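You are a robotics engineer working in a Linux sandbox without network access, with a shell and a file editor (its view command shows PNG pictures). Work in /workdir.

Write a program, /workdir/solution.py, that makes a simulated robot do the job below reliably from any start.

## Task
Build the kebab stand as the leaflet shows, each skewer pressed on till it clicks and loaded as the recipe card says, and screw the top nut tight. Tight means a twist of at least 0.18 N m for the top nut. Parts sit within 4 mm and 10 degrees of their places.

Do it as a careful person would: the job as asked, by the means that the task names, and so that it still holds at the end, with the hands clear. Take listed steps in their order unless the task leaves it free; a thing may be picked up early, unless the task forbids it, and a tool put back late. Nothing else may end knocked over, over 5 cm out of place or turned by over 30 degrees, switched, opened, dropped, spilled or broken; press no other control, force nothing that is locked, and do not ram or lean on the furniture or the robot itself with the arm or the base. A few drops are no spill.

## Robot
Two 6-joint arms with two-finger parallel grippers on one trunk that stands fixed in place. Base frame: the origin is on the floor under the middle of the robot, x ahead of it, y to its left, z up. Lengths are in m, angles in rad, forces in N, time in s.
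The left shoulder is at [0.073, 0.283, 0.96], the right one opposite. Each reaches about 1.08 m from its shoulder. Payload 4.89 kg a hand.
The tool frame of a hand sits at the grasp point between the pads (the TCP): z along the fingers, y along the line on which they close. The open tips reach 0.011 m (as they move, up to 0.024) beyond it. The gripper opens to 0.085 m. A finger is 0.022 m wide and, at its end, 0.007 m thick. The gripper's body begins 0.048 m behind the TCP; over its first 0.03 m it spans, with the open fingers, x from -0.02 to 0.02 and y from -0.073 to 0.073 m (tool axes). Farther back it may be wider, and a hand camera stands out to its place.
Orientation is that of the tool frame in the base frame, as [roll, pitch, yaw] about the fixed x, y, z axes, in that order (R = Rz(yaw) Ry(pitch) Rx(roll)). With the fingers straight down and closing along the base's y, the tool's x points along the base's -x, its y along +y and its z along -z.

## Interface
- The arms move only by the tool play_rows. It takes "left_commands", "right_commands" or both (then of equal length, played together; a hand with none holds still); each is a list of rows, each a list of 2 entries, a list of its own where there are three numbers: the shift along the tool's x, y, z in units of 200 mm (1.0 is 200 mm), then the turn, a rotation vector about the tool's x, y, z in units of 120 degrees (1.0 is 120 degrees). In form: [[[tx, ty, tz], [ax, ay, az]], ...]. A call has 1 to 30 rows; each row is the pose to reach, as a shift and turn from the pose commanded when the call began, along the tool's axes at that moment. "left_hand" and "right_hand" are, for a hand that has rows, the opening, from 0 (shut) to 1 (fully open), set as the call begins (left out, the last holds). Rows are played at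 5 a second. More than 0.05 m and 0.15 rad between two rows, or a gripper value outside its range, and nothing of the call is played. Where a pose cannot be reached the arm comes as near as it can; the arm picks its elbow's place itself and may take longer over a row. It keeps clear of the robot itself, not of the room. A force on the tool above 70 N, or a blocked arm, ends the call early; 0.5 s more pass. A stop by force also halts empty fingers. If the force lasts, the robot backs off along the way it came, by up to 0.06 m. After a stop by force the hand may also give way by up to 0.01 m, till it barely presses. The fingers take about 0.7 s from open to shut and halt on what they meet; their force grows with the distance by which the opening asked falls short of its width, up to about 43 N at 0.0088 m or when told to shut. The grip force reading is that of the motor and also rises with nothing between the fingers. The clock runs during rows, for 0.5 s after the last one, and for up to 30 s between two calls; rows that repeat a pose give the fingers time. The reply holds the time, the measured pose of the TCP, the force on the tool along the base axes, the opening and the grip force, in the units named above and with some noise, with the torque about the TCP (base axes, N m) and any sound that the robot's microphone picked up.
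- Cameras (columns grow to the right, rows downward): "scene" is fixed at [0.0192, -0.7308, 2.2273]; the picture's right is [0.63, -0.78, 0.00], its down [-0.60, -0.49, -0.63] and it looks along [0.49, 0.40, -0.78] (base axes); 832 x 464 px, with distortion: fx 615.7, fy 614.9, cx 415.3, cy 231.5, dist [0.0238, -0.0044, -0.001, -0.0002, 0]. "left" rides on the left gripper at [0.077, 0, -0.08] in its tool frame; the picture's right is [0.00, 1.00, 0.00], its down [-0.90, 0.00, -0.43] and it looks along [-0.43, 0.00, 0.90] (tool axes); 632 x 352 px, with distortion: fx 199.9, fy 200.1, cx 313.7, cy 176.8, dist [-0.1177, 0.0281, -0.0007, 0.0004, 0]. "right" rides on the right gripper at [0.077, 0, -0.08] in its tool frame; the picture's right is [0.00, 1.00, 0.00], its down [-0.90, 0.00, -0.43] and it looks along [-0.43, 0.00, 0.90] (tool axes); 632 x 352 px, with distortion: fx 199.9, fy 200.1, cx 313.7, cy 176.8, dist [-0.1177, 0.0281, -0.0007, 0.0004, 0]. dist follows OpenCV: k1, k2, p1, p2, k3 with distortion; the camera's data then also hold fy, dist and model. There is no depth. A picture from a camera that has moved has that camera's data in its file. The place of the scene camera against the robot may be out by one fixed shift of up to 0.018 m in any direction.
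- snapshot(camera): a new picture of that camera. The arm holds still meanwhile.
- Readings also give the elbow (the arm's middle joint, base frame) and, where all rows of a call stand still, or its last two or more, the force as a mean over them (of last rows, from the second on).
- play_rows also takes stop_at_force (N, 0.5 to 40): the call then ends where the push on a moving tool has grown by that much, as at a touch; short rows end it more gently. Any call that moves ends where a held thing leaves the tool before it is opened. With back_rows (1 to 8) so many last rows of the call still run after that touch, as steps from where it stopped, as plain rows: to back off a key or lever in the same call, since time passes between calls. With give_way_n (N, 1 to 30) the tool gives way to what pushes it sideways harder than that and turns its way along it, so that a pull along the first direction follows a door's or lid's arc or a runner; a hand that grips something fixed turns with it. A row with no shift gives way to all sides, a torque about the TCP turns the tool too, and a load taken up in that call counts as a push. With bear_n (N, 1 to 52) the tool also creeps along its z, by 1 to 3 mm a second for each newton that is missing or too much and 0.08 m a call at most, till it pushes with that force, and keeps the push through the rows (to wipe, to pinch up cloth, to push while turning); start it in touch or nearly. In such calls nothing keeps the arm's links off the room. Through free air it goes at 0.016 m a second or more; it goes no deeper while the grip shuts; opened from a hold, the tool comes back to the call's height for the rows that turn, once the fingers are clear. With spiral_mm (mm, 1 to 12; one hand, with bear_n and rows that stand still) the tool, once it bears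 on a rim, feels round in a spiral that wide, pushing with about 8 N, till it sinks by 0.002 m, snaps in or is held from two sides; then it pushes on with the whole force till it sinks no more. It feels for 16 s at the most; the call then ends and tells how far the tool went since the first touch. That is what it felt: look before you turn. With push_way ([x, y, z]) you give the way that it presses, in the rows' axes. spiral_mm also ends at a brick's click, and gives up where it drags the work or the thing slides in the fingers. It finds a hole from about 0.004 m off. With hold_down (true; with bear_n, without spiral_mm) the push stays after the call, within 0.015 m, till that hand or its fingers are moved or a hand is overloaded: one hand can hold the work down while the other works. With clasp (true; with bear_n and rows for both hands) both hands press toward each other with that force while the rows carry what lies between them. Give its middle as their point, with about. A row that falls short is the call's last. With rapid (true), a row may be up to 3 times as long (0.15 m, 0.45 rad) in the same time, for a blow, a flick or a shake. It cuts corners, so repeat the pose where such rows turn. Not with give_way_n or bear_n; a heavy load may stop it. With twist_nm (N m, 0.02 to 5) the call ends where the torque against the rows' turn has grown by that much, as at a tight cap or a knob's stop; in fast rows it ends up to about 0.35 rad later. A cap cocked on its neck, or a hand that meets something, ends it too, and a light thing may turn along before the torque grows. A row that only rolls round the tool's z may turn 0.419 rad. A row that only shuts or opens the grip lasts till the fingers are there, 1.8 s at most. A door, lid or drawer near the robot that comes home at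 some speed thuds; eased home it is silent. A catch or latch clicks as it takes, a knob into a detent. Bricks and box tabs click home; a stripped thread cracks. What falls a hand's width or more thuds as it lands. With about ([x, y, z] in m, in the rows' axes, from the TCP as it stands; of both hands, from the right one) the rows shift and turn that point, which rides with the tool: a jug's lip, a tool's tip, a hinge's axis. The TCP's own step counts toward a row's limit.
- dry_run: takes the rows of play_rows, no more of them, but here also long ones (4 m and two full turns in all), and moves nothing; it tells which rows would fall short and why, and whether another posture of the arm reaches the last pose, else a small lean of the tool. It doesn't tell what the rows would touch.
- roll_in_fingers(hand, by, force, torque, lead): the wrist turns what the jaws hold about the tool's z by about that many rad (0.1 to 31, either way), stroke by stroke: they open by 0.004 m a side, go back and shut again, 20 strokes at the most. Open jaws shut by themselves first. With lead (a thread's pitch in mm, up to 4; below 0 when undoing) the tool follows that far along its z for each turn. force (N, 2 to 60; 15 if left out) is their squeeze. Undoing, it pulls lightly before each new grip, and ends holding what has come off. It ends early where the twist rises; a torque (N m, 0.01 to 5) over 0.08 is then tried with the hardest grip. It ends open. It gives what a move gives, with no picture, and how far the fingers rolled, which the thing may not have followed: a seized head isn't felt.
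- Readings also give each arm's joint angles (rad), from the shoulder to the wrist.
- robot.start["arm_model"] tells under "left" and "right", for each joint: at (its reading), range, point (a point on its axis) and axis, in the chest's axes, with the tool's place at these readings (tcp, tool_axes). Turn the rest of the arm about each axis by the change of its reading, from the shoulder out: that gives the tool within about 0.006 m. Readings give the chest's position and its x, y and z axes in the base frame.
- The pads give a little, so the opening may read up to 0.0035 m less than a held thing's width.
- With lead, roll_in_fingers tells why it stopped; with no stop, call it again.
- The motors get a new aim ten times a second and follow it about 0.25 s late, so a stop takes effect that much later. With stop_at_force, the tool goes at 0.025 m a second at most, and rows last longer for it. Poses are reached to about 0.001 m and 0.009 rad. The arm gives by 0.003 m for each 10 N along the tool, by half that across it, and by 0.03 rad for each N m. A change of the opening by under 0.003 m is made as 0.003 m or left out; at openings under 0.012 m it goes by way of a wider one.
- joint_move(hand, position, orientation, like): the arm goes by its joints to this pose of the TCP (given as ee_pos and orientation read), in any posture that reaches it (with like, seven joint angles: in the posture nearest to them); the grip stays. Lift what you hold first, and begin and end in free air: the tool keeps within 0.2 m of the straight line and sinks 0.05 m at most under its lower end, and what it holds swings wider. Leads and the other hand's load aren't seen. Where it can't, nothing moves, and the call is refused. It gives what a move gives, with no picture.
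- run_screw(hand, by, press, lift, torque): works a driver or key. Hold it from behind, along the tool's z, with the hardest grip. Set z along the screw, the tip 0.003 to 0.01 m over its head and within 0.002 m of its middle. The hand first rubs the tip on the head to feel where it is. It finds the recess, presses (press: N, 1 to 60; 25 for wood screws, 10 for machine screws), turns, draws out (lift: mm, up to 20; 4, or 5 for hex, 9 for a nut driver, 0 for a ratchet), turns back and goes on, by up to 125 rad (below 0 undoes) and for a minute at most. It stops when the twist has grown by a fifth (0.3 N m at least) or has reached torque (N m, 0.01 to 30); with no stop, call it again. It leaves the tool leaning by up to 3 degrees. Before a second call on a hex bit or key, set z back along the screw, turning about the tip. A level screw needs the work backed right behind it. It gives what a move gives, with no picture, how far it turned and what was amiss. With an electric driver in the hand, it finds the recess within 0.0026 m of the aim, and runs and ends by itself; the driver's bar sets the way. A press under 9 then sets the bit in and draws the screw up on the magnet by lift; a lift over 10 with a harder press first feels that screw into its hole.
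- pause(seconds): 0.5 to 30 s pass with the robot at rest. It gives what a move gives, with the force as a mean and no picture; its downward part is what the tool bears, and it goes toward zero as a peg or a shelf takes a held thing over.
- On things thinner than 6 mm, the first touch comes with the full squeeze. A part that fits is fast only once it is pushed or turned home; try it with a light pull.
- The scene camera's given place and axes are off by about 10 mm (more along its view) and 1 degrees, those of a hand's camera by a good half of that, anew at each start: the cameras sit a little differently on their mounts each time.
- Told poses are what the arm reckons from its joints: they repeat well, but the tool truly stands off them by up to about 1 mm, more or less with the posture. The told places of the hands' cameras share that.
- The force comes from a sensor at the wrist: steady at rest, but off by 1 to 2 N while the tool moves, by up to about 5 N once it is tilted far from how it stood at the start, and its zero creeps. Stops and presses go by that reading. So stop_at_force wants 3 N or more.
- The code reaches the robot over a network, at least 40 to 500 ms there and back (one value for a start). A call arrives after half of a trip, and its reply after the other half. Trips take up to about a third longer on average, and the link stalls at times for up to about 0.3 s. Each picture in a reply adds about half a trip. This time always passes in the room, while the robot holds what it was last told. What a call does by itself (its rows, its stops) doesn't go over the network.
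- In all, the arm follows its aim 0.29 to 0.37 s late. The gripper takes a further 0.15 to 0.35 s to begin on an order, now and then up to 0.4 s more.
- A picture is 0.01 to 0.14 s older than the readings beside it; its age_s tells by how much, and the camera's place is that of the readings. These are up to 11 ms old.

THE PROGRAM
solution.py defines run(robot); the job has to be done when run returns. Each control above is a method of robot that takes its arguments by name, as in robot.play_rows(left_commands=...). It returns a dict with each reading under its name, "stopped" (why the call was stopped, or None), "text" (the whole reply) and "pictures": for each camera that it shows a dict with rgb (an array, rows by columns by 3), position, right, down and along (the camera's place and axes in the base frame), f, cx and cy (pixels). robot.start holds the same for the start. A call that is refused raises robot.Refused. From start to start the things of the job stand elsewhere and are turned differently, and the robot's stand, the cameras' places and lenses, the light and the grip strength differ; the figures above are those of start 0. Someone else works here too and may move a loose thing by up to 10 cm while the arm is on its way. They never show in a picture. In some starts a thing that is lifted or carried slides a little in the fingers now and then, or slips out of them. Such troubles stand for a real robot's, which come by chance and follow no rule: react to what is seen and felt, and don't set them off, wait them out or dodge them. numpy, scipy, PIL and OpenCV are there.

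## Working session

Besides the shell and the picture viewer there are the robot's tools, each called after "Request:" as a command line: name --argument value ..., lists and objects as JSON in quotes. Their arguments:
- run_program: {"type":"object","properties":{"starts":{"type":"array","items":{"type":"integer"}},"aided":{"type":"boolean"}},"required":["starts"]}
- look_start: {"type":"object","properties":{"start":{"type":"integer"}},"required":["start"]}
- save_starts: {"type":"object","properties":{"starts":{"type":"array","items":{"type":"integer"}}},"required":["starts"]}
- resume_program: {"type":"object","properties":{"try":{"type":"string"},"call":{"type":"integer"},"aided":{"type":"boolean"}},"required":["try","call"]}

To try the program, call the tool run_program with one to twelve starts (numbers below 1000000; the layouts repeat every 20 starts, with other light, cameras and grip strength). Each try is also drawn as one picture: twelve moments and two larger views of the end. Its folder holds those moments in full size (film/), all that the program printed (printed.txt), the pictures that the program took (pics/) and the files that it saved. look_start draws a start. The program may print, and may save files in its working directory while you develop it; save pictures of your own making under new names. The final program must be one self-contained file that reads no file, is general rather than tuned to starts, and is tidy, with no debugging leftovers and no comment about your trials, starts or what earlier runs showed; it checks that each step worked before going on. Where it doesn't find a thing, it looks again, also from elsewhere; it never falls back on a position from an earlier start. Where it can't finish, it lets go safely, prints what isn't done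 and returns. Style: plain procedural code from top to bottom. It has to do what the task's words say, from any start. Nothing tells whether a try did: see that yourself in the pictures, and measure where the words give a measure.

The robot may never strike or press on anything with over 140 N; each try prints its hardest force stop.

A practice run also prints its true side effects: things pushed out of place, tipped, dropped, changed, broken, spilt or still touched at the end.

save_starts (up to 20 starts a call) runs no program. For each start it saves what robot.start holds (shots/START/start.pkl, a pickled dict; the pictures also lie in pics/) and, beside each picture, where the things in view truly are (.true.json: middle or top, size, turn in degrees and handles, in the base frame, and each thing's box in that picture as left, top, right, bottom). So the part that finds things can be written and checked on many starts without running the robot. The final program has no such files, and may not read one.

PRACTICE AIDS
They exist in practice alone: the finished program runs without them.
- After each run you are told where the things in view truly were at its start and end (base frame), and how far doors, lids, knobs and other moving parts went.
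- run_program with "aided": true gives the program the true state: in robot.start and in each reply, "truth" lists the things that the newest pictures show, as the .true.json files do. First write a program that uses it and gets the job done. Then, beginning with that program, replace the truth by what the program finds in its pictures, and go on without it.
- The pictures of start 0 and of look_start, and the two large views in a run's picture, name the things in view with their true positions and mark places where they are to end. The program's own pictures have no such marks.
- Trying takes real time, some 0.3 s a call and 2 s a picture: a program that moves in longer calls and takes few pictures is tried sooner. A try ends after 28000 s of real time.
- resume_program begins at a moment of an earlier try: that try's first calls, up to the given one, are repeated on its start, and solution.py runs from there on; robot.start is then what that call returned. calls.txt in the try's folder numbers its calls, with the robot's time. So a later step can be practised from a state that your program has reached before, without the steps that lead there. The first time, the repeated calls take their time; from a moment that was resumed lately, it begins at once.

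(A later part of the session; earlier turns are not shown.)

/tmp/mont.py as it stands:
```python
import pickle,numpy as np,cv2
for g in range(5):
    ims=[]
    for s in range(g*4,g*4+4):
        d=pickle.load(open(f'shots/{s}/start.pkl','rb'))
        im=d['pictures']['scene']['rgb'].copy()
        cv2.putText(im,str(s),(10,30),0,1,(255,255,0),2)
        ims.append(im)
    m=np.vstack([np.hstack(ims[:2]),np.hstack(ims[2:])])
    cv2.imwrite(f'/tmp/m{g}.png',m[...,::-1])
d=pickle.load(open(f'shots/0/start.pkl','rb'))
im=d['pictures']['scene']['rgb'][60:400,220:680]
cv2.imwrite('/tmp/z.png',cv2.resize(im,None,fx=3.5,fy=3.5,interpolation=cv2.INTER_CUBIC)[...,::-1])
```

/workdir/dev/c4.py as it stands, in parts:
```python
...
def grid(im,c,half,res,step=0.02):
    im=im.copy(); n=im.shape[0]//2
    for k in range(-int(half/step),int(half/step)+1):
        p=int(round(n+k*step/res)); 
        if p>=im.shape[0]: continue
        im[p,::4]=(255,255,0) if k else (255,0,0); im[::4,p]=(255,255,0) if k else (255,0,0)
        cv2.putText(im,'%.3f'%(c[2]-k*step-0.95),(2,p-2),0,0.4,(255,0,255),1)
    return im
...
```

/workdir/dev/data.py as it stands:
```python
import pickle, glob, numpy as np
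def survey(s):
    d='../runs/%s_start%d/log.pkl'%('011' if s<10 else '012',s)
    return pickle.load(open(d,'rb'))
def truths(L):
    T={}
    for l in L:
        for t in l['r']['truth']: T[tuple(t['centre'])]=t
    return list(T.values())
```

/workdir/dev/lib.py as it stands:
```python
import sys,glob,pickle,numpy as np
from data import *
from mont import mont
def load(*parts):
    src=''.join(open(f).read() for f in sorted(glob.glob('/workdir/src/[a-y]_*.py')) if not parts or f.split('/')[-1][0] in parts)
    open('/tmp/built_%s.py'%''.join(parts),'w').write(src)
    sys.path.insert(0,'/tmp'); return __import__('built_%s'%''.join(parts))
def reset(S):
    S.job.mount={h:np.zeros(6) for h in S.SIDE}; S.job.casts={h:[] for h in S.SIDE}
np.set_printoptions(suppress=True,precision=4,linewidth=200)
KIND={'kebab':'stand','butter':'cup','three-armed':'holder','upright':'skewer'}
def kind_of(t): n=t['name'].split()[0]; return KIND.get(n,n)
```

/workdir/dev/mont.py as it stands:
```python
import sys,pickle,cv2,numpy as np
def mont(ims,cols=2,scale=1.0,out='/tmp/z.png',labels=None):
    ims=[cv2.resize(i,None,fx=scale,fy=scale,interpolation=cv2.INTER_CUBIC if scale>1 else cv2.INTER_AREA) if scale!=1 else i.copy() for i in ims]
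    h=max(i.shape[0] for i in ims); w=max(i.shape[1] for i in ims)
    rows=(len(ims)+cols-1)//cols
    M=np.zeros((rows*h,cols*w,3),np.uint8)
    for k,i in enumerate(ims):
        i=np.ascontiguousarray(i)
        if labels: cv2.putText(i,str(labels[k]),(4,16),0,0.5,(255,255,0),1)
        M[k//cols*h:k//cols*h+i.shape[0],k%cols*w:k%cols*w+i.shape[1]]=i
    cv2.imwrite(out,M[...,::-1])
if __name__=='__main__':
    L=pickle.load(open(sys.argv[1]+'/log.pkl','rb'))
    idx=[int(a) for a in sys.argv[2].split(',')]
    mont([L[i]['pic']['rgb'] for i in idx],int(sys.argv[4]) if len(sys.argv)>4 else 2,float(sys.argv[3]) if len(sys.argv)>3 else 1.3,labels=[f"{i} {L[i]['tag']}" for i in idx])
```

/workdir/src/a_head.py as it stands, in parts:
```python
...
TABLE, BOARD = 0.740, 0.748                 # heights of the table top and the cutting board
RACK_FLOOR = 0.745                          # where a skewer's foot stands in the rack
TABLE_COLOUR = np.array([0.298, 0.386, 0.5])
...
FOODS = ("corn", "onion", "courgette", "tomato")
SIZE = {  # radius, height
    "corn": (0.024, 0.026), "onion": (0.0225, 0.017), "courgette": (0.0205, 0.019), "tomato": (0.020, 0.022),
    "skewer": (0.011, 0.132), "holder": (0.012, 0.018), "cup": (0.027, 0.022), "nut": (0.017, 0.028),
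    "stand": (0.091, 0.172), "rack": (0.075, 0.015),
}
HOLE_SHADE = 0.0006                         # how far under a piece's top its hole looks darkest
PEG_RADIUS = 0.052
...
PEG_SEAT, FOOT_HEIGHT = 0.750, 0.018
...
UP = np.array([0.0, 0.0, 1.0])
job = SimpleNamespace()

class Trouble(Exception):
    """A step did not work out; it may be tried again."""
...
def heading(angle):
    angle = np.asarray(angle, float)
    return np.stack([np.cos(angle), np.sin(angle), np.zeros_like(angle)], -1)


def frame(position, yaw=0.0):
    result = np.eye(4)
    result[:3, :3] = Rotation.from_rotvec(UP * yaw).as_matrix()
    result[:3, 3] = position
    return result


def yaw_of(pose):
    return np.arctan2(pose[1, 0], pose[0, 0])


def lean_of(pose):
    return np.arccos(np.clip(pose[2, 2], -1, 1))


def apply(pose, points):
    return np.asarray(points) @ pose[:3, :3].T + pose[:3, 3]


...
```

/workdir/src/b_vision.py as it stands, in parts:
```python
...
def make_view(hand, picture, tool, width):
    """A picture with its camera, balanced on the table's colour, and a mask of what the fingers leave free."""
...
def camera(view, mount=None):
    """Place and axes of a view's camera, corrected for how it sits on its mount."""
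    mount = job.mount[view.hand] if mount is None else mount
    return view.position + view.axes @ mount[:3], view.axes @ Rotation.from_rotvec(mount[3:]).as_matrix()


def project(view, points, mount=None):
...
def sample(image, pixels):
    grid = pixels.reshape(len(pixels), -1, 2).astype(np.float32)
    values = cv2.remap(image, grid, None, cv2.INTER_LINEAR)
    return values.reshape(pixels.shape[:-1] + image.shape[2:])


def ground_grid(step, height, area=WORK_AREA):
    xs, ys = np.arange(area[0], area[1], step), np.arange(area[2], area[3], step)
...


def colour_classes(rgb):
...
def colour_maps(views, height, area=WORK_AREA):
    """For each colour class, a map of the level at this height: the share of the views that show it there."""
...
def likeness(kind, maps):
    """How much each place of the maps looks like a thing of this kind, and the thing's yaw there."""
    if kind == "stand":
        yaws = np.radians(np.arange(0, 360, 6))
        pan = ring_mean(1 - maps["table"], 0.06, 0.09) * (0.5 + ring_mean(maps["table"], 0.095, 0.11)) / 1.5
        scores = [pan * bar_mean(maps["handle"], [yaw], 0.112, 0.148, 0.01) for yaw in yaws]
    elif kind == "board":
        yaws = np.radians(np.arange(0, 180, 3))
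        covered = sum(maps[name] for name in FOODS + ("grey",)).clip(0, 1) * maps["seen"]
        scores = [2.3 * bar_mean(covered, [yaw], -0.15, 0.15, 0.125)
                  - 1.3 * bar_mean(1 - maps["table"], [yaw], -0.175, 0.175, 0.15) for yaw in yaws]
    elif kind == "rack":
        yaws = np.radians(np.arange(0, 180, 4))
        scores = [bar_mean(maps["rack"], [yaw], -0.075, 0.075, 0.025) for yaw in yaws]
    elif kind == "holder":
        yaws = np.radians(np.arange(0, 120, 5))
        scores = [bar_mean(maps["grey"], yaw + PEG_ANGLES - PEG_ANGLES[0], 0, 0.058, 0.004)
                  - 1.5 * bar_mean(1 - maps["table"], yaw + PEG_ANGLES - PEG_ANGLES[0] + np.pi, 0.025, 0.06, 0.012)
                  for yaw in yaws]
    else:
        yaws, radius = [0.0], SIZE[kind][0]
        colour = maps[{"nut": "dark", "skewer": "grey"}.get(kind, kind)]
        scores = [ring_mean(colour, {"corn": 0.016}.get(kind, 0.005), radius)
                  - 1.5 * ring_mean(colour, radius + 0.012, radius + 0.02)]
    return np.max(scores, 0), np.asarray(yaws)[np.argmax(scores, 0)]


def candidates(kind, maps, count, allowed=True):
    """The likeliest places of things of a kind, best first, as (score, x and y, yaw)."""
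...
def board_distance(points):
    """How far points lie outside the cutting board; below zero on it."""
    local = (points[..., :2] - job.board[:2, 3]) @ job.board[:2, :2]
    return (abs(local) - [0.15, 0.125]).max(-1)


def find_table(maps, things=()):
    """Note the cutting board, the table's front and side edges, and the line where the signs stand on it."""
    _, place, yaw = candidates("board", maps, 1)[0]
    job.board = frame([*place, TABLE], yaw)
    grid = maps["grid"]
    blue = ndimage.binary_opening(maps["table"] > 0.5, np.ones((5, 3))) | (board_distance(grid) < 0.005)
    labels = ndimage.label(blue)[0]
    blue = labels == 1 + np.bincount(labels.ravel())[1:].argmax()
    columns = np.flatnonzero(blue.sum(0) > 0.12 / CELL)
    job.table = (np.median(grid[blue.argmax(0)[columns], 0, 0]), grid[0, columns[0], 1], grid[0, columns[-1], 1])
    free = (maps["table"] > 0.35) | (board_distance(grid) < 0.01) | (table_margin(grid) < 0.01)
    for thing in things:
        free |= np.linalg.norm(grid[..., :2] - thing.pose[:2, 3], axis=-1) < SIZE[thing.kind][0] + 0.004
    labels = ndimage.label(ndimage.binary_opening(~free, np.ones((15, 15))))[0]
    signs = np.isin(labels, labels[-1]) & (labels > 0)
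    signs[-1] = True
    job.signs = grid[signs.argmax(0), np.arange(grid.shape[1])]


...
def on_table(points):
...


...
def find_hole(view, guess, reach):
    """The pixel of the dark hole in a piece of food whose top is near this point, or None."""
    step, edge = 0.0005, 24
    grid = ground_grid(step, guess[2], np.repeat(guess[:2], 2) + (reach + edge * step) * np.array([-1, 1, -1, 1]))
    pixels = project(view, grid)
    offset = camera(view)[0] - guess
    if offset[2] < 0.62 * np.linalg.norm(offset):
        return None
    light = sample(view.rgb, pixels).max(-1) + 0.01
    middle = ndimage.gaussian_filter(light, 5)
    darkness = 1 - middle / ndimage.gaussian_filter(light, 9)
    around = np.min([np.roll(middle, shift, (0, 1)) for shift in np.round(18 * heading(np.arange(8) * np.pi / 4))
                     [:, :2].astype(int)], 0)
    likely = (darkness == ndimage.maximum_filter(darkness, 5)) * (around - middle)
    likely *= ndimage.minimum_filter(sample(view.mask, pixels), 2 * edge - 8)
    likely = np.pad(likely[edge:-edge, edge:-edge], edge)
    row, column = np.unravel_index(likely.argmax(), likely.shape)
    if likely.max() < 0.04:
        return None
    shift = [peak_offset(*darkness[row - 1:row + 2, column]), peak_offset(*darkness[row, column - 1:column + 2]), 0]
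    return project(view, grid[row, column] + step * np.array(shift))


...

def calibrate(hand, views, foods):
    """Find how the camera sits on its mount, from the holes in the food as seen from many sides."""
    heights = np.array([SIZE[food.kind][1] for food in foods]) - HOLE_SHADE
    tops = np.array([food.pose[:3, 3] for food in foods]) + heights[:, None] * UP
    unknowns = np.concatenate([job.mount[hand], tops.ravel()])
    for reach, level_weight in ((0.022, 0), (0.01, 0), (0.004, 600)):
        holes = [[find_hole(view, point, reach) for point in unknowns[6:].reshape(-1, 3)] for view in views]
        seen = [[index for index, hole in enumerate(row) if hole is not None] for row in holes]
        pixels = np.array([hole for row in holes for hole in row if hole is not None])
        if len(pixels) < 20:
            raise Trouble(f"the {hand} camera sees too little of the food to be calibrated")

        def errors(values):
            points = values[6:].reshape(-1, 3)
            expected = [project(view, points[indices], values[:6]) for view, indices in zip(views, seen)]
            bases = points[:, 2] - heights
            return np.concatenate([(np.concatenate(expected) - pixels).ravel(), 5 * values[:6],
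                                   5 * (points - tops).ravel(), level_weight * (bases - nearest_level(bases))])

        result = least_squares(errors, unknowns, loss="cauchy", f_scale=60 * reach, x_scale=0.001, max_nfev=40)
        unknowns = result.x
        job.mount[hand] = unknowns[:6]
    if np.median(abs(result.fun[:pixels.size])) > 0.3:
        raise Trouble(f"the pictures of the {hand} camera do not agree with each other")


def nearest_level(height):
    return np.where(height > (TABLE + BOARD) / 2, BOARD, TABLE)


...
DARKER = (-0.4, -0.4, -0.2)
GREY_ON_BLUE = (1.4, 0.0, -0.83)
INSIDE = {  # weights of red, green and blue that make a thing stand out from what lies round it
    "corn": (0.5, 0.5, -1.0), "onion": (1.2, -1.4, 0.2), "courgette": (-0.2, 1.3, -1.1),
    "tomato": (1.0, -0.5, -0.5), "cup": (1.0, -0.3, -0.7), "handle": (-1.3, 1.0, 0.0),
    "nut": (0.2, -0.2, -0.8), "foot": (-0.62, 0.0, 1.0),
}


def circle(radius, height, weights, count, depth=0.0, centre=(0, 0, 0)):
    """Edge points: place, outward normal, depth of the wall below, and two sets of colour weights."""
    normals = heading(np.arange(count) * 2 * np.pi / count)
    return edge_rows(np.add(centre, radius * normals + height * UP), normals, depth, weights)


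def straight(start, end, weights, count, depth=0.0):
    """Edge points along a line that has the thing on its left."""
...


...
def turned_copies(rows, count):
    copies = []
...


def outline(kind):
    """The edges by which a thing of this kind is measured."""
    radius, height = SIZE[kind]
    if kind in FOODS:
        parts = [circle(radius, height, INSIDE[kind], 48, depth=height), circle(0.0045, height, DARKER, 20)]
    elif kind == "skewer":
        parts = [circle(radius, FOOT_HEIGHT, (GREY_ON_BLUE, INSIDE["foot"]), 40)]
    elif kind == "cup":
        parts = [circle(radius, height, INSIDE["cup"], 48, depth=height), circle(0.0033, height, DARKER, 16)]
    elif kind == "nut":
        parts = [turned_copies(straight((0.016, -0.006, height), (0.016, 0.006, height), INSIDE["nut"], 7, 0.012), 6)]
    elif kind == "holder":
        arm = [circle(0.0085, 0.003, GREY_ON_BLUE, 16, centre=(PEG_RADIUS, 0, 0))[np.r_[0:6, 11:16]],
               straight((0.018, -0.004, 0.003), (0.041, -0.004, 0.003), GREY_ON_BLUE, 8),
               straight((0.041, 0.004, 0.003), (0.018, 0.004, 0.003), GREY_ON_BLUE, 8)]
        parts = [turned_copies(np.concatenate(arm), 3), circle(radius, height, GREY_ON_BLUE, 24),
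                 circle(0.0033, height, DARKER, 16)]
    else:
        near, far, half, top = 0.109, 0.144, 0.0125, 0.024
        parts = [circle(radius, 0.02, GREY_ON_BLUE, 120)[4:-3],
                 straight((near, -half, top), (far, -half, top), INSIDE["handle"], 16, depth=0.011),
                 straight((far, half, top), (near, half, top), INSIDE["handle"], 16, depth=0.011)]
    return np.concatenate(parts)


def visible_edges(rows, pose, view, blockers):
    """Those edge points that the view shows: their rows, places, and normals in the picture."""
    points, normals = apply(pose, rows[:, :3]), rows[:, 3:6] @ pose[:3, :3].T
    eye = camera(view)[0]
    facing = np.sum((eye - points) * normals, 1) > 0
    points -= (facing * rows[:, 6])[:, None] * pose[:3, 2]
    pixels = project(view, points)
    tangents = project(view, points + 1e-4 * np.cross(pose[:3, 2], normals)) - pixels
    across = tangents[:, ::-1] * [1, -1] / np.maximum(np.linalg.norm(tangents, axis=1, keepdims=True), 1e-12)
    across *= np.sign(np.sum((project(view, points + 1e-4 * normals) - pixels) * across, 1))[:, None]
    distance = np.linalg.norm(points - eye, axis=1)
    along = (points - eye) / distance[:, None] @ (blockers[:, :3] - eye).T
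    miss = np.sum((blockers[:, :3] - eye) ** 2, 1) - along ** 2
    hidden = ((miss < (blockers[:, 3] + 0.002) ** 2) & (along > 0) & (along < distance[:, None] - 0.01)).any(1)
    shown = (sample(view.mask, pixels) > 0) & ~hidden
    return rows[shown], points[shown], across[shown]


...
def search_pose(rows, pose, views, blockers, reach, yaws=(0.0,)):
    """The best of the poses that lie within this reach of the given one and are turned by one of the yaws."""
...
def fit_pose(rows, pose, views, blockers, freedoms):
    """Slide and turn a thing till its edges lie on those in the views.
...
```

View /tmp/z.png

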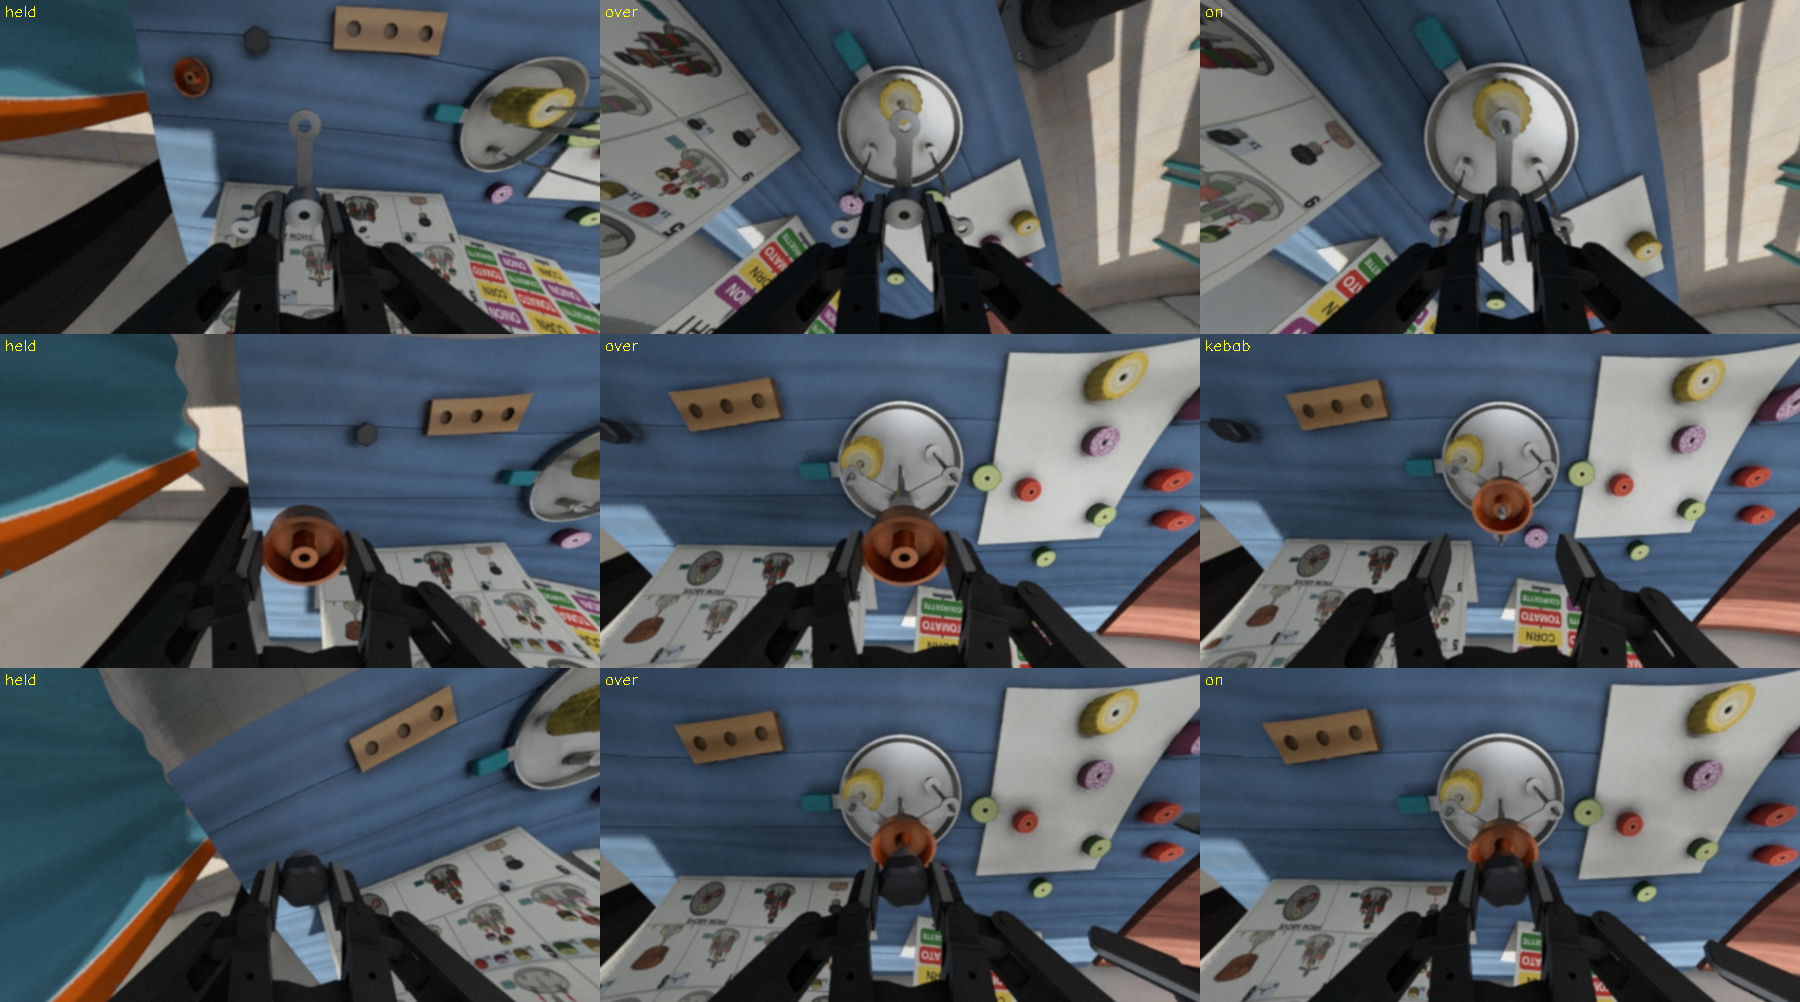

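```bash
cd /workdir; python3 - <<'E'
import re
p='src/b_vision.py'; s=open(p).read()
# find_hole gives the point on the level of the guess
s=s.replace('''    """The pixel of the dark hole in a piece of food whose top is near this point, or None."""''','''    """Where the view shows the dark hole of a piece of food, on the level of this guess at it; or None."""''')
s=s.replace('''    return project(view, grid[row, column] + step * np.array(shift))''','''    return grid[row, column] + step * np.array(shift)''')
a=s.index('def calibrate(hand'); b=s.index('def nearest_level')
s=s[:a]+'''def hole_errors(views, tops, reach):
    """A function that tells by how many pixels the holes near these points miss given places, for a mount."""
    sights = []
    for view in views:
        holes = {index: find_hole(view, top, reach) for index, top in enumerate(tops)}
        seen = [index for index, hole in holes.items() if hole is not None]
        if seen:
            sights.append((view, seen, project(view, [holes[index] for index in seen])))

    def errors(points, mount=None):
        misses = [(project(view, points[seen], mount) - pixels).ravel() for view, seen, pixels in sights]
        return np.concatenate([np.zeros(0)] + misses)

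    return errors


def calibrate(hand, views):
    """Find how the camera sits on its mount, from the holes in the food as seen from many sides."""
    maps = colour_maps(views, 0.76)
    foods = [(*place, SIZE[kind][1] - HOLE_SHADE) for kind in FOODS
             for score, place, _ in candidates(kind, maps, 3, maps["grid"][..., 0] < 1.05) if score > 0.35]
    heights = np.reshape(foods, (-1, 3))[:, 2]
    tops = np.reshape(foods, (-1, 3)) + (TABLE + BOARD) / 2 * UP
    unknowns = np.concatenate([job.mount[hand], tops.ravel()])
    for reach, level_weight in ((0.022, 0), (0.01, 0), (0.004, 600)):
        misses = hole_errors(views, unknowns[6:].reshape(-1, 3), reach)
        if len(misses(tops)) < 40:
            raise Trouble(f"the {hand} camera sees too little of the food to be calibrated")

        def errors(values):
            points = values[6:].reshape(-1, 3)
            bases = points[:, 2] - heights
            return np.concatenate([misses(points, values[:6]), 5 * values[:6], 5 * (points - tops).ravel(),
                                   level_weight * (bases - nearest_level(bases))])

        unknowns = least_squares(errors, unknowns, loss="cauchy", f_scale=60 * reach, x_scale=0.001, max_nfev=40).x
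        job.mount[hand] = unknowns[:6]
    if np.median(abs(misses(unknowns[6:].reshape(-1, 3)))) > 0.3:
        raise Trouble(f"the pictures of the {hand} camera do not agree with each other")


def food_pose(kind, place, views):
    """The pose of a piece of food near this place, from its hole. It lies flat, or leans on the board's edge."""
    radius, height = SIZE[kind]
    guess = np.array([*place, nearest_level(TABLE + 0.008 * (board_distance(place) < 0)) + height - HOLE_SHADE])
    top = guess
    for reach in (0.012, 0.004):
        misses = hole_errors(views, [top], reach)
        top = least_squares(lambda point: np.append(misses(point[None]), 30 * (point - guess)), top,
                            loss="cauchy", f_scale=60 * reach, x_scale=0.001).x
    base = top[2] + HOLE_SHADE - height
    if base < TABLE + 0.002 or not -0.002 < board_distance(top) < radius + 0.012:
        return frame([*top[:2], nearest_level(base)])
    outward = [board_distance(top + 0.002 * step) - board_distance(top - 0.002 * step) for step in np.eye(3)[:2]]
    pose = frame(top, np.arctan2(outward[1], outward[0]))
    pose[:3, :3] = pose[:3, :3] @ Rotation.from_rotvec([0, USUAL_LEAN, 0]).as_matrix()
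    return pose @ frame([0, 0, HOLE_SHADE - height])


'''+s[b:]
s=s.replace('nearest_level(TABLE + 0.008 * (board_distance(place) < 0)) + height','(BOARD if board_distance(place) < 0 else TABLE) + height')
a=s.index('def outline(kind)'); b=s.index('def visible_edges')
s=s[:a]+'''def outline(kind):
    """The edges by which a thing of this kind is measured."""
    radius, height = SIZE[kind]
    if kind in WALL:
        rim, low, high = WALL[kind]
        parts = [circle(rim, high, INSIDE[kind], 48, depth=high - low), circle(0.0033, height, DARKER, 20)]
    elif kind == "skewer":
        parts = [circle(radius, FOOT_HEIGHT, (GREY_ON_BLUE, INSIDE["foot"]), 40)]
    elif kind == "nut":
        flat = straight((0.0153, -0.006, height), (0.0153, 0.006, height), INSIDE["nut"], 7, depth=0.012)
        parts = [turned_copies(flat, 6)]
    elif kind == "holder":
        arm = [circle(0.0091, 0.004, GREY_ON_BLUE, 16, centre=(PEG_RADIUS, 0, 0))[np.r_[0:6, 11:16]],
               straight((0.018, -0.005, 0.004), (0.041, -0.005, 0.004), GREY_ON_BLUE, 8),
               straight((0.041, 0.005, 0.004), (0.018, 0.005, 0.004), GREY_ON_BLUE, 8)]
        parts = [turned_copies(np.concatenate(arm), 3), circle(radius, height, GREY_ON_BLUE, 24),
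                 circle(0.003, height, DARKER, 16)]
    else:
        near, far, half, top = 0.109, 0.144, 0.0125, 0.0226
        parts = [circle(radius, 0.0191, GREY_ON_BLUE, 120)[4:-3],
                 straight((near, -half, top), (far, -half, top), INSIDE["handle"], 16, depth=0.0096),
                 straight((far, half, top), (near, half, top), INSIDE["handle"], 16, depth=0.0096)]
    return np.concatenate(parts)


'''+s[b:]
s=s.replace('''    "nut": (0.2, -0.2, -0.8), "foot": (-0.62, 0.0, 1.0),
}
''','''    "nut": (0.2, -0.2, -0.8), "foot": (-0.62, 0.0, 1.0),
}
WALL = {  # radius of a round thing's outline, and the heights of its lower and upper edge
    "corn": (0.023, 0.0025, 0.0254), "onion": (0.0215, 0.0034, 0.0167), "courgette": (0.020, 0.001, 0.0187),
    "tomato": (0.019, 0.005, 0.0178), "cup": (0.027, 0.0055, 0.0207),
}
''')
s+='''

# ---------------------------------------------------------------- the recipe card

def read_recipe(view):
    """The foods for the LEFT, BACK and RIGHT skewer, from the bottom up, by the colours of the card's fields."""
    columns, rows = np.array([0.109, 0.0, -0.109]), np.array([0.038, 0.074, 0.110, 0.147])
    inside = [(y, z) for y in (-0.041, -0.02, 0.02, 0.041) for z in (-0.011, 0.011)]
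    between = [(-0.054, 0.0), (0.054, 0.0)]
    spots = np.array([[[(column + y, row + z) for y, z in inside + between] for row in rows] for column in columns])
    classes = colour_classes(view.rgb)
    colours = np.stack([classes[kind] & (view.mask > 0) for kind in FOODS], -1).astype(np.float32)
    feet = (job.signs[::2, None] * [1, 1, 0] + [(shift, 0, TABLE) for shift in np.arange(-0.02, 0.021, 0.005)])
    feet = feet[abs(feet[..., 1] - view.position[1]) < 0.3]
    best = (-np.inf, None)
    for yaw in np.radians(np.arange(-30, 31, 3)):
        on_card = spots @ [heading(yaw + np.pi / 2), 0.5 * heading(yaw) + 0.866 * UP]
        shown = sample(colours, project(view, feet[:, None, None, None] + on_card))
        shares = shown[..., :len(inside), :].mean(-2)
        score = (shares.max(-1) - 0.5 * shown[..., len(inside):, :].mean(-2).sum(-1)).mean((1, 2))
        if score.max() > best[0]:
            best = (score.max(), shares[score.argmax()])
    ranked = np.sort(best[1], -1)
    if (ranked[..., -1] - ranked[..., -2]).min() < 0.3:
        raise Trouble("the recipe card cannot be read")
    return [[FOODS[index] for index in column] for column in best[1].argmax(-1)]
'''
open(p,'w').write(s)
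p='src/a_head.py'; s=open(p).read()
s=s.replace('''HOLE_SHADE = 0.0006 ''','''USUAL_LEAN = 0.3                            # of a piece that lies across the board's edge
HOLE_SHADE = 0.0006 ''')
open(p,'w').write(s)
E
cat > dev/v3.py <<'E'
from lib import *
import time,cv2
from types import SimpleNamespace as NS
S=load('a','b'); E=[]
for s in [int(a) for a in sys.argv[1:]] or range(20):
    reset(S); L=survey(s); T=truths(L); t0=time.time()
    V=[S.make_view(l['cam'],l['pic'],l['T'],0.085) for l in L]
    old=pickle.load(open('/tmp/mount%d.pkl'%s,'rb'))[0]
    for h in S.SIDE:
        try: S.calibrate(h,[v for v in V if v.hand==h])
        except S.Trouble as e: print(e)
    dm=[(abs(S.job.mount[h]-old[h])[:3].max()*1000).round(1) for h in S.SIDE]
    maps=S.colour_maps(V,0.76); low=S.colour_maps(V,0.743); S.find_table(low); things=[]; out=[]
    for k in S.FOODS:
        tr=[t for t in T if kind_of(t)==k]
        for sc,p,y in S.candidates(k,maps,3,S.on_table(maps['grid'])):
            P=S.food_pose(k,p,V); things.append(NS(kind=k,pose=P)); mid=S.apply(P,[0,0,S.SIZE[k][1]/2])
            u=min(tr,key=lambda u:np.hypot(*(u['centre'][:2]-p))); e=(mid-u['centre'])*1000
            if np.hypot(*e[:2])>30: continue
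            if u['tilt']>0 or S.lean_of(P)>0 or abs(e).max()>2: out.append('%s t%d l%d bd%.0f %s'%(k[:3],u['tilt'],np.degrees(S.lean_of(P)),S.board_distance(mid)*1000,e.round(1)))
            else: E.append(e)
    S.find_table(low,things); t1=time.time()
    try: rec=''.join(f[:3]+' ' for c in S.read_recipe(V[12]) for f in c)
    except S.Trouble as e: rec=str(e)
    print(s,dm,'t %.1f %.1f'%(t1-t0,time.time()-t1),rec=='cor oni cou tom oni cou tom cor cou tom cor oni ' or rec,'|'.join(out))
print(np.mean(E,0),np.std(E,0))
E
cd dev; python3 v3.py
```

```text
0 [np.float64(0.0), np.float64(0.0)] t 9.6 0.4 True cor t20 l17 bd11 [-0.2  0.1  0.2]|cou t18 l17 bd14 [ 1.1 -0.6  0.1]|tom t0 l17 bd4 [0.7 2.9 2.1]
1 [np.float64(0.0), np.float64(0.0)] t 9.6 0.4 True oni t12 l17 bd17 [-0.2 -0.  -0.2]|cou t0 l17 bd-1 [-1.4  2.4  0.6]
2 [np.float64(0.0), np.float64(0.0)] t 9.3 0.4 True cor t17 l17 bd14 [ 0.4  0.2 -0.6]|cor t0 l17 bd-3 [ 1.2 -3.7 -0.3]|oni t0 l17 bd-1 [0.6 3.  0.5]|cou t15 l17 bd15 [ 1.1  0.5 -0.4]
3 [np.float64(0.0), np.float64(0.0)] t 9.3 0.3 True oni t0 l17 bd-2 [-0.1  2.6  1.1]|cou t22 l17 bd7 [-0.9 -0.1  0.1]
4 [np.float64(0.1), np.float64(0.0)] t 9.1 0.4 True 
5 [np.float64(0.1), np.float64(0.0)] t 9.7 0.4 True cor t18 l17 bd9 [ 0.3  0.8 -1.4]|cor t11 l0 bd37 [ 0.7 -2.6 -4. ]|cou t0 l0 bd38 [2.2 0.8 0.5]|cou t0 l17 bd-4 [3.6 0.8 0.9]|tom t0 l17 bd3 [ 0.5  3.2 -1.1]
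6 [np.float64(0.0), np.float64(0.0)] t 9.4 0.4 True cor t14 l17 bd16 [ 1.3 -0.4  0.9]
7 [np.float64(0.0), np.float64(0.0)] t 9.4 0.4 True oni t14 l17 bd15 [-0.9 -1.   1.2]|cou t15 l17 bd10 [ 0.6 -0.2  1. ]
8 [np.float64(0.0), np.float64(0.3)] t 9.3 0.4 True 
9 [np.float64(0.0), np.float64(0.0)] t 9.7 0.4 True cor t14 l17 bd13 [ 0.4 -0.2  0.9]|cor t17 l17 bd15 [-2.5 -1.1  0.3]
10 [np.float64(0.0), np.float64(0.0)] t 9.3 0.4 True cor t0 l17 bd-5 [-0.   3.4  0.4]|oni t12 l17 bd18 [ 0.1 -0.6 -0.3]|cou t16 l17 bd18 [-0.1  0.1 -0.3]
11 [np.float64(0.0), np.float64(0.0)] t 9.3 0.4 True cor t13 l17 bd25 [ 0.2 -1.5 -0.1]|tom t23 l17 bd12 [-0.7  0.3 -1.2]
12 [np.float64(0.0), np.float64(0.0)] t 9.7 0.4 True cor t0 l17 bd2 [0.9 3.6 0.6]|tom t0 l17 bd-4 [-3.2  0.3  1.2]
13 [np.float64(0.0), np.float64(0.0)] t 9.6 0.4 True tom t21 l17 bd14 [ 3.6  3.3 -1.8]
14 [np.float64(0.0), np.float64(0.0)] t 9.0 0.4 True cor t18 l17 bd5 [ 0.4  0.8 -0.8]|oni t0 l17 bd-2 [ 0.4 -1.4  1. ]|cou t13 l17 bd20 [-0.3  0.9 -0.5]
15 [np.float64(0.0), np.float64(0.0)] t 9.4 0.4 True oni t13 l17 bd23 [-0.1 -0.4  0.8]|tom t0 l0 bd60 [-1.3 -2.3  0. ]|tom t27 l17 bd11 [-1.9 -1.4 -0.2]
16 [np.float64(0.0), np.float64(0.0)] t 9.2 0.4 True cor t0 l17 bd-3 [0.2 3.4 0.5]
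17 [np.float64(0.2), np.float64(0.0)] t 9.6 0.4 True oni t14 l17 bd12 [ 1.   0.6 -0.1]|cou t21 l17 bd7 [ 0.3 -0.1 -0.7]|tom t19 l17 bd12 [ 1.5  0.2 -0.7]
18 [np.float64(0.0), np.float64(0.0)] t 9.9 0.4 True cor t18 l17 bd5 [-0.2 -0.2 -0.3]|cou t0 l17 bd26 [-4.2 -0.2  3.1]
19 [np.float64(0.0), np.float64(0.0)] t 9.2 0.4 True cou t23 l17 bd4 [-0.7 -0.  -0.5]
[0.0134 0.0166 0.2525] [0.6796 0.5889 0.25  ]
```

```bash
cd /workdir; python3 - <<'E'
p='src/b_vision.py'; s=open(p).read()
s=s.replace('''    if base < TABLE + 0.002 or not -0.002 < board_distance(top) < radius + 0.012:
        return frame([*top[:2], nearest_level(base)])
''','''    if base < TABLE + 0.002 or board_distance(top) > radius + 0.015:
        return frame([*top[:2], TABLE])
    if board_distance(top) < (0.006 if base > BOARD - 0.0007 else -0.004):
        return frame([*top[:2], BOARD])
''')
s=s.replace('''    else:
        near, far, half, top = 0.109''','''    elif kind == "board":
        corners = [(x * BOARD_HALF[0], y * BOARD_HALF[1], height) for x, y in ((1, 1), (-1, 1), (-1, -1), (1, -1))]
        parts = [straight(corners[side - 1], corners[side], GREY_ON_BLUE, 30, depth=height) for side in range(4)]
    else:
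        near, far, half, top = 0.109''')
s=s.replace("(abs(local) - [0.15, 0.125]).max(-1)","(abs(local) - BOARD_HALF).max(-1)")
s=s.replace('''def find_table(maps, things=()):
    """Note the cutting board, the table's front and side edges, and the line where the signs stand on it."""
    _, place, yaw = candidates("board", maps, 1)[0]
    job.board = frame([*place, TABLE], yaw)
''','''def find_table(maps, things=()):
    """Note the table's front and side edges, and the line where the signs stand on it."""
''')
s=s.replace('''

# ---------------------------------------------------------------- the recipe card
''','''

def measure(kind, pose, views, reach, yaws=(0.0,), blockers=NO_BALLS):
    """The pose of a thing that stands near this one and at its height, and the share of its edge that was found."""
    rows = outline(kind)
    pose = search_pose(rows, pose, views, blockers, reach, yaws)
    freedoms = np.eye(6)[[0, 1, 5] if len(yaws) > 1 else [0, 1]]
    pose, share, found = fit_pose(rows, pose, views, blockers, freedoms)
    return pose, min(share, 3 * found / len(rows))


# ---------------------------------------------------------------- the recipe card
''')
open(p,'w').write(s)
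p='src/a_head.py'; s=open(p).read()
s=s.replace('''"stand": (0.091, 0.172), "rack": (0.075, 0.015),''','''"stand": (0.091, 0.172), "rack": (0.075, 0.015), "board": (0.195, 0.008),''')
s=s.replace('''RACK_FLOOR = 0.745 ''','''BOARD_HALF = (0.15, 0.125)                  # half the board's length and width
RACK_FLOOR = 0.745 ''')
s=s.replace('''job = SimpleNamespace()''','''NO_BALLS = np.zeros((0, 4))                 # bodies are modelled as balls: x, y, z, radius
job = SimpleNamespace()''')
open(p,'w').write(s)
p='dev/v3.py'; s=open(p).read()
s=s.replace("low=S.colour_maps(V,0.743); S.find_table(low)","low=S.colour_maps(V,0.743); _,p,y=S.candidates('board',low,1)[0]; b0=S.frame([*p,S.TABLE],y); S.job.board,q=S.measure('board',b0,V,0.012,np.radians([-3,-1.5,0,1.5,3])); dm=[*((S.job.board-b0)[:2,3]*1000).round(1),np.degrees(S.yaw_of(S.job.board)-S.yaw_of(b0)).round(1),round(q,2)]; dm=np.array(dm); S.find_table(low)")
s=s.replace("    for h in S.SIDE:\n        try: S.calibrate(h,[v for v in V if v.hand==h])\n        except S.Trouble as e: print(e)\n","    S.job.mount=old\n")
open(p,'w').write(s)
E
cd dev; python3 v3.py
```

```text
0 [ -5.5  -10.7   -0.4    0.59] t 5.8 0.4 True cor t20 l17 bd5 [-0.2  0.1  0.2]|cou t18 l17 bd9 [ 1.1 -0.6  0.1]
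1 [ -0.1  -10.2    0.1    0.68] t 5.8 0.4 True oni t12 l17 bd17 [-0.2 -0.  -0.2]
2 [-1.    4.3  -2.9   0.59] t 5.6 0.4 True cor t17 l17 bd7 [ 0.3  0.1 -0.6]|cou t15 l17 bd14 [ 1.1  0.4 -0.4]
3 [-1.5  -1.7  -0.    0.66] t 5.7 0.4 True cou t22 l17 bd5 [-0.9 -0.1  0.1]
4 [-2.6 -1.4  0.2  0.7] t 5.5 0.4 True 
5 [ -2.2  -11.9   -0.     0.63] t 5.6 0.4 True cor t18 l17 bd6 [ 0.3  0.8 -1.4]|cor t11 l17 bd21 [ 0.7  1.1 -0.6]|cou t0 l0 bd40 [2.2 0.9 0.5]|tom t0 l17 bd6 [ 0.9 -2.2  0.4]
6 [-2.6  -0.8  -0.6   0.69] t 5.7 0.4 True cor t14 l17 bd12 [ 1.3 -0.4  0.9]
7 [ 1.5  -0.2  -0.    0.67] t 5.7 0.4 True oni t14 l17 bd14 [-0.9 -1.   1.2]|cou t15 l17 bd12 [ 0.6 -0.2  1. ]
8 [ 1.2   0.5  -0.1   0.72] t 5.5 0.4 True 
9 [-1.3   1.4  -0.    0.66] t 5.6 0.4 True cor t14 l17 bd11 [ 0.4 -0.2  0.9]|cor t17 l17 bd14 [-2.5 -1.1  0.3]
10 [ 0.4  -6.7   1.7   0.73] t 5.6 0.4 True oni t12 l17 bd28 [ 0.1 -0.6 -0.3]|cou t16 l17 bd12 [-0.2  0.1 -0.3]
11 [-2.9   0.9  -0.    0.64] t 5.6 0.4 True cor t13 l17 bd24 [ 0.2 -1.5 -0.1]|tom t23 l17 bd9 [-0.7  0.3 -1.2]
12 [-3.   -9.8   1.8   0.63] t 5.7 0.4 True 
13 [ 0.2  -1.5   0.1   0.61] t 5.7 0.4 True tom t21 l17 bd13 [ 3.6  3.3 -1.8]
14 [ 1.6   3.4  -0.    0.71] t 5.5 0.4 True cor t18 l17 bd6 [ 0.4  0.8 -0.8]|cou t13 l17 bd18 [-0.3  0.9 -0.5]
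15 [-3.4  1.  -0.   0.7] t 5.8 0.4 True oni t13 l17 bd24 [-0.1 -0.4  0.8]|tom t0 l0 bd63 [-1.3 -2.3  0. ]|tom t27 l17 bd7 [-1.9 -1.4 -0.2]
16 [ -3.   -10.5   -0.3    0.62] t 5.4 0.4 True 
17 [-0.3   1.7  -0.1   0.66] t 5.7 0.4 True oni t14 l17 bd14 [ 1.   0.6 -0.2]|cou t21 l17 bd6 [ 0.3 -0.2 -0.8]|tom t19 l17 bd12 [ 1.6  0.2 -0.9]
18 [ 1.   0.1 -0.1  0.7] t 5.6 0.4 True cor t18 l17 bd6 [-0.2 -0.2 -0.3]|cou t0 l17 bd25 [-4.2 -0.2  3.1]
19 [ 0.5  -4.2   0.    0.68] t 5.6 0.4 True cou t23 l17 bd4 [-0.7 -0.  -0.5]
[0.0276 0.0217 0.2512] [0.6842 0.579  0.25  ]
```

```bash
cd /workdir/dev; cat > v4.py <<'E'
from lib import *
import cv2
S=load('a','b'); ims=[]
for s in (0,1,2,5,8,10,12,16):
    reset(S); L=survey(s); S.job.mount=pickle.load(open('/tmp/mount%d.pkl'%s,'rb'))[0]
    V=[S.make_view(l['cam'],l['pic'],l['T'],0.085) for l in L]
    low=S.colour_maps(V,0.743); _,p,y=S.candidates('board',low,1)[0]; b0=S.frame([*p,S.TABLE],y); B,q=S.measure('board',b0,V,0.012,np.radians([-3,-1.5,0,1.5,3]))
    g=S.apply(B,S.ground_grid(0.001,0.008,(-0.2,0.2,-0.2,0.2))); acc=0; W=1e-6
    for v in V:
        px=S.project(v,g); o=S.camera(v)[0]-g; w=S.sample(v.mask,px)*(o[...,2]/np.linalg.norm(o,axis=-1))**12; acc=acc+S.sample(v.rgb,px)*w[...,None]; W=W+w
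    im=(acc/W[...,None]*230).clip(0,255).astype(np.uint8); cv2.rectangle(im,(75,50),(325,350),(255,0,0),1); ims.append(im)
mont(ims,4,1.0,labels=(0,1,2,5,8,10,12,16))
E
python3 v4.py
```

```text
(no output)
```

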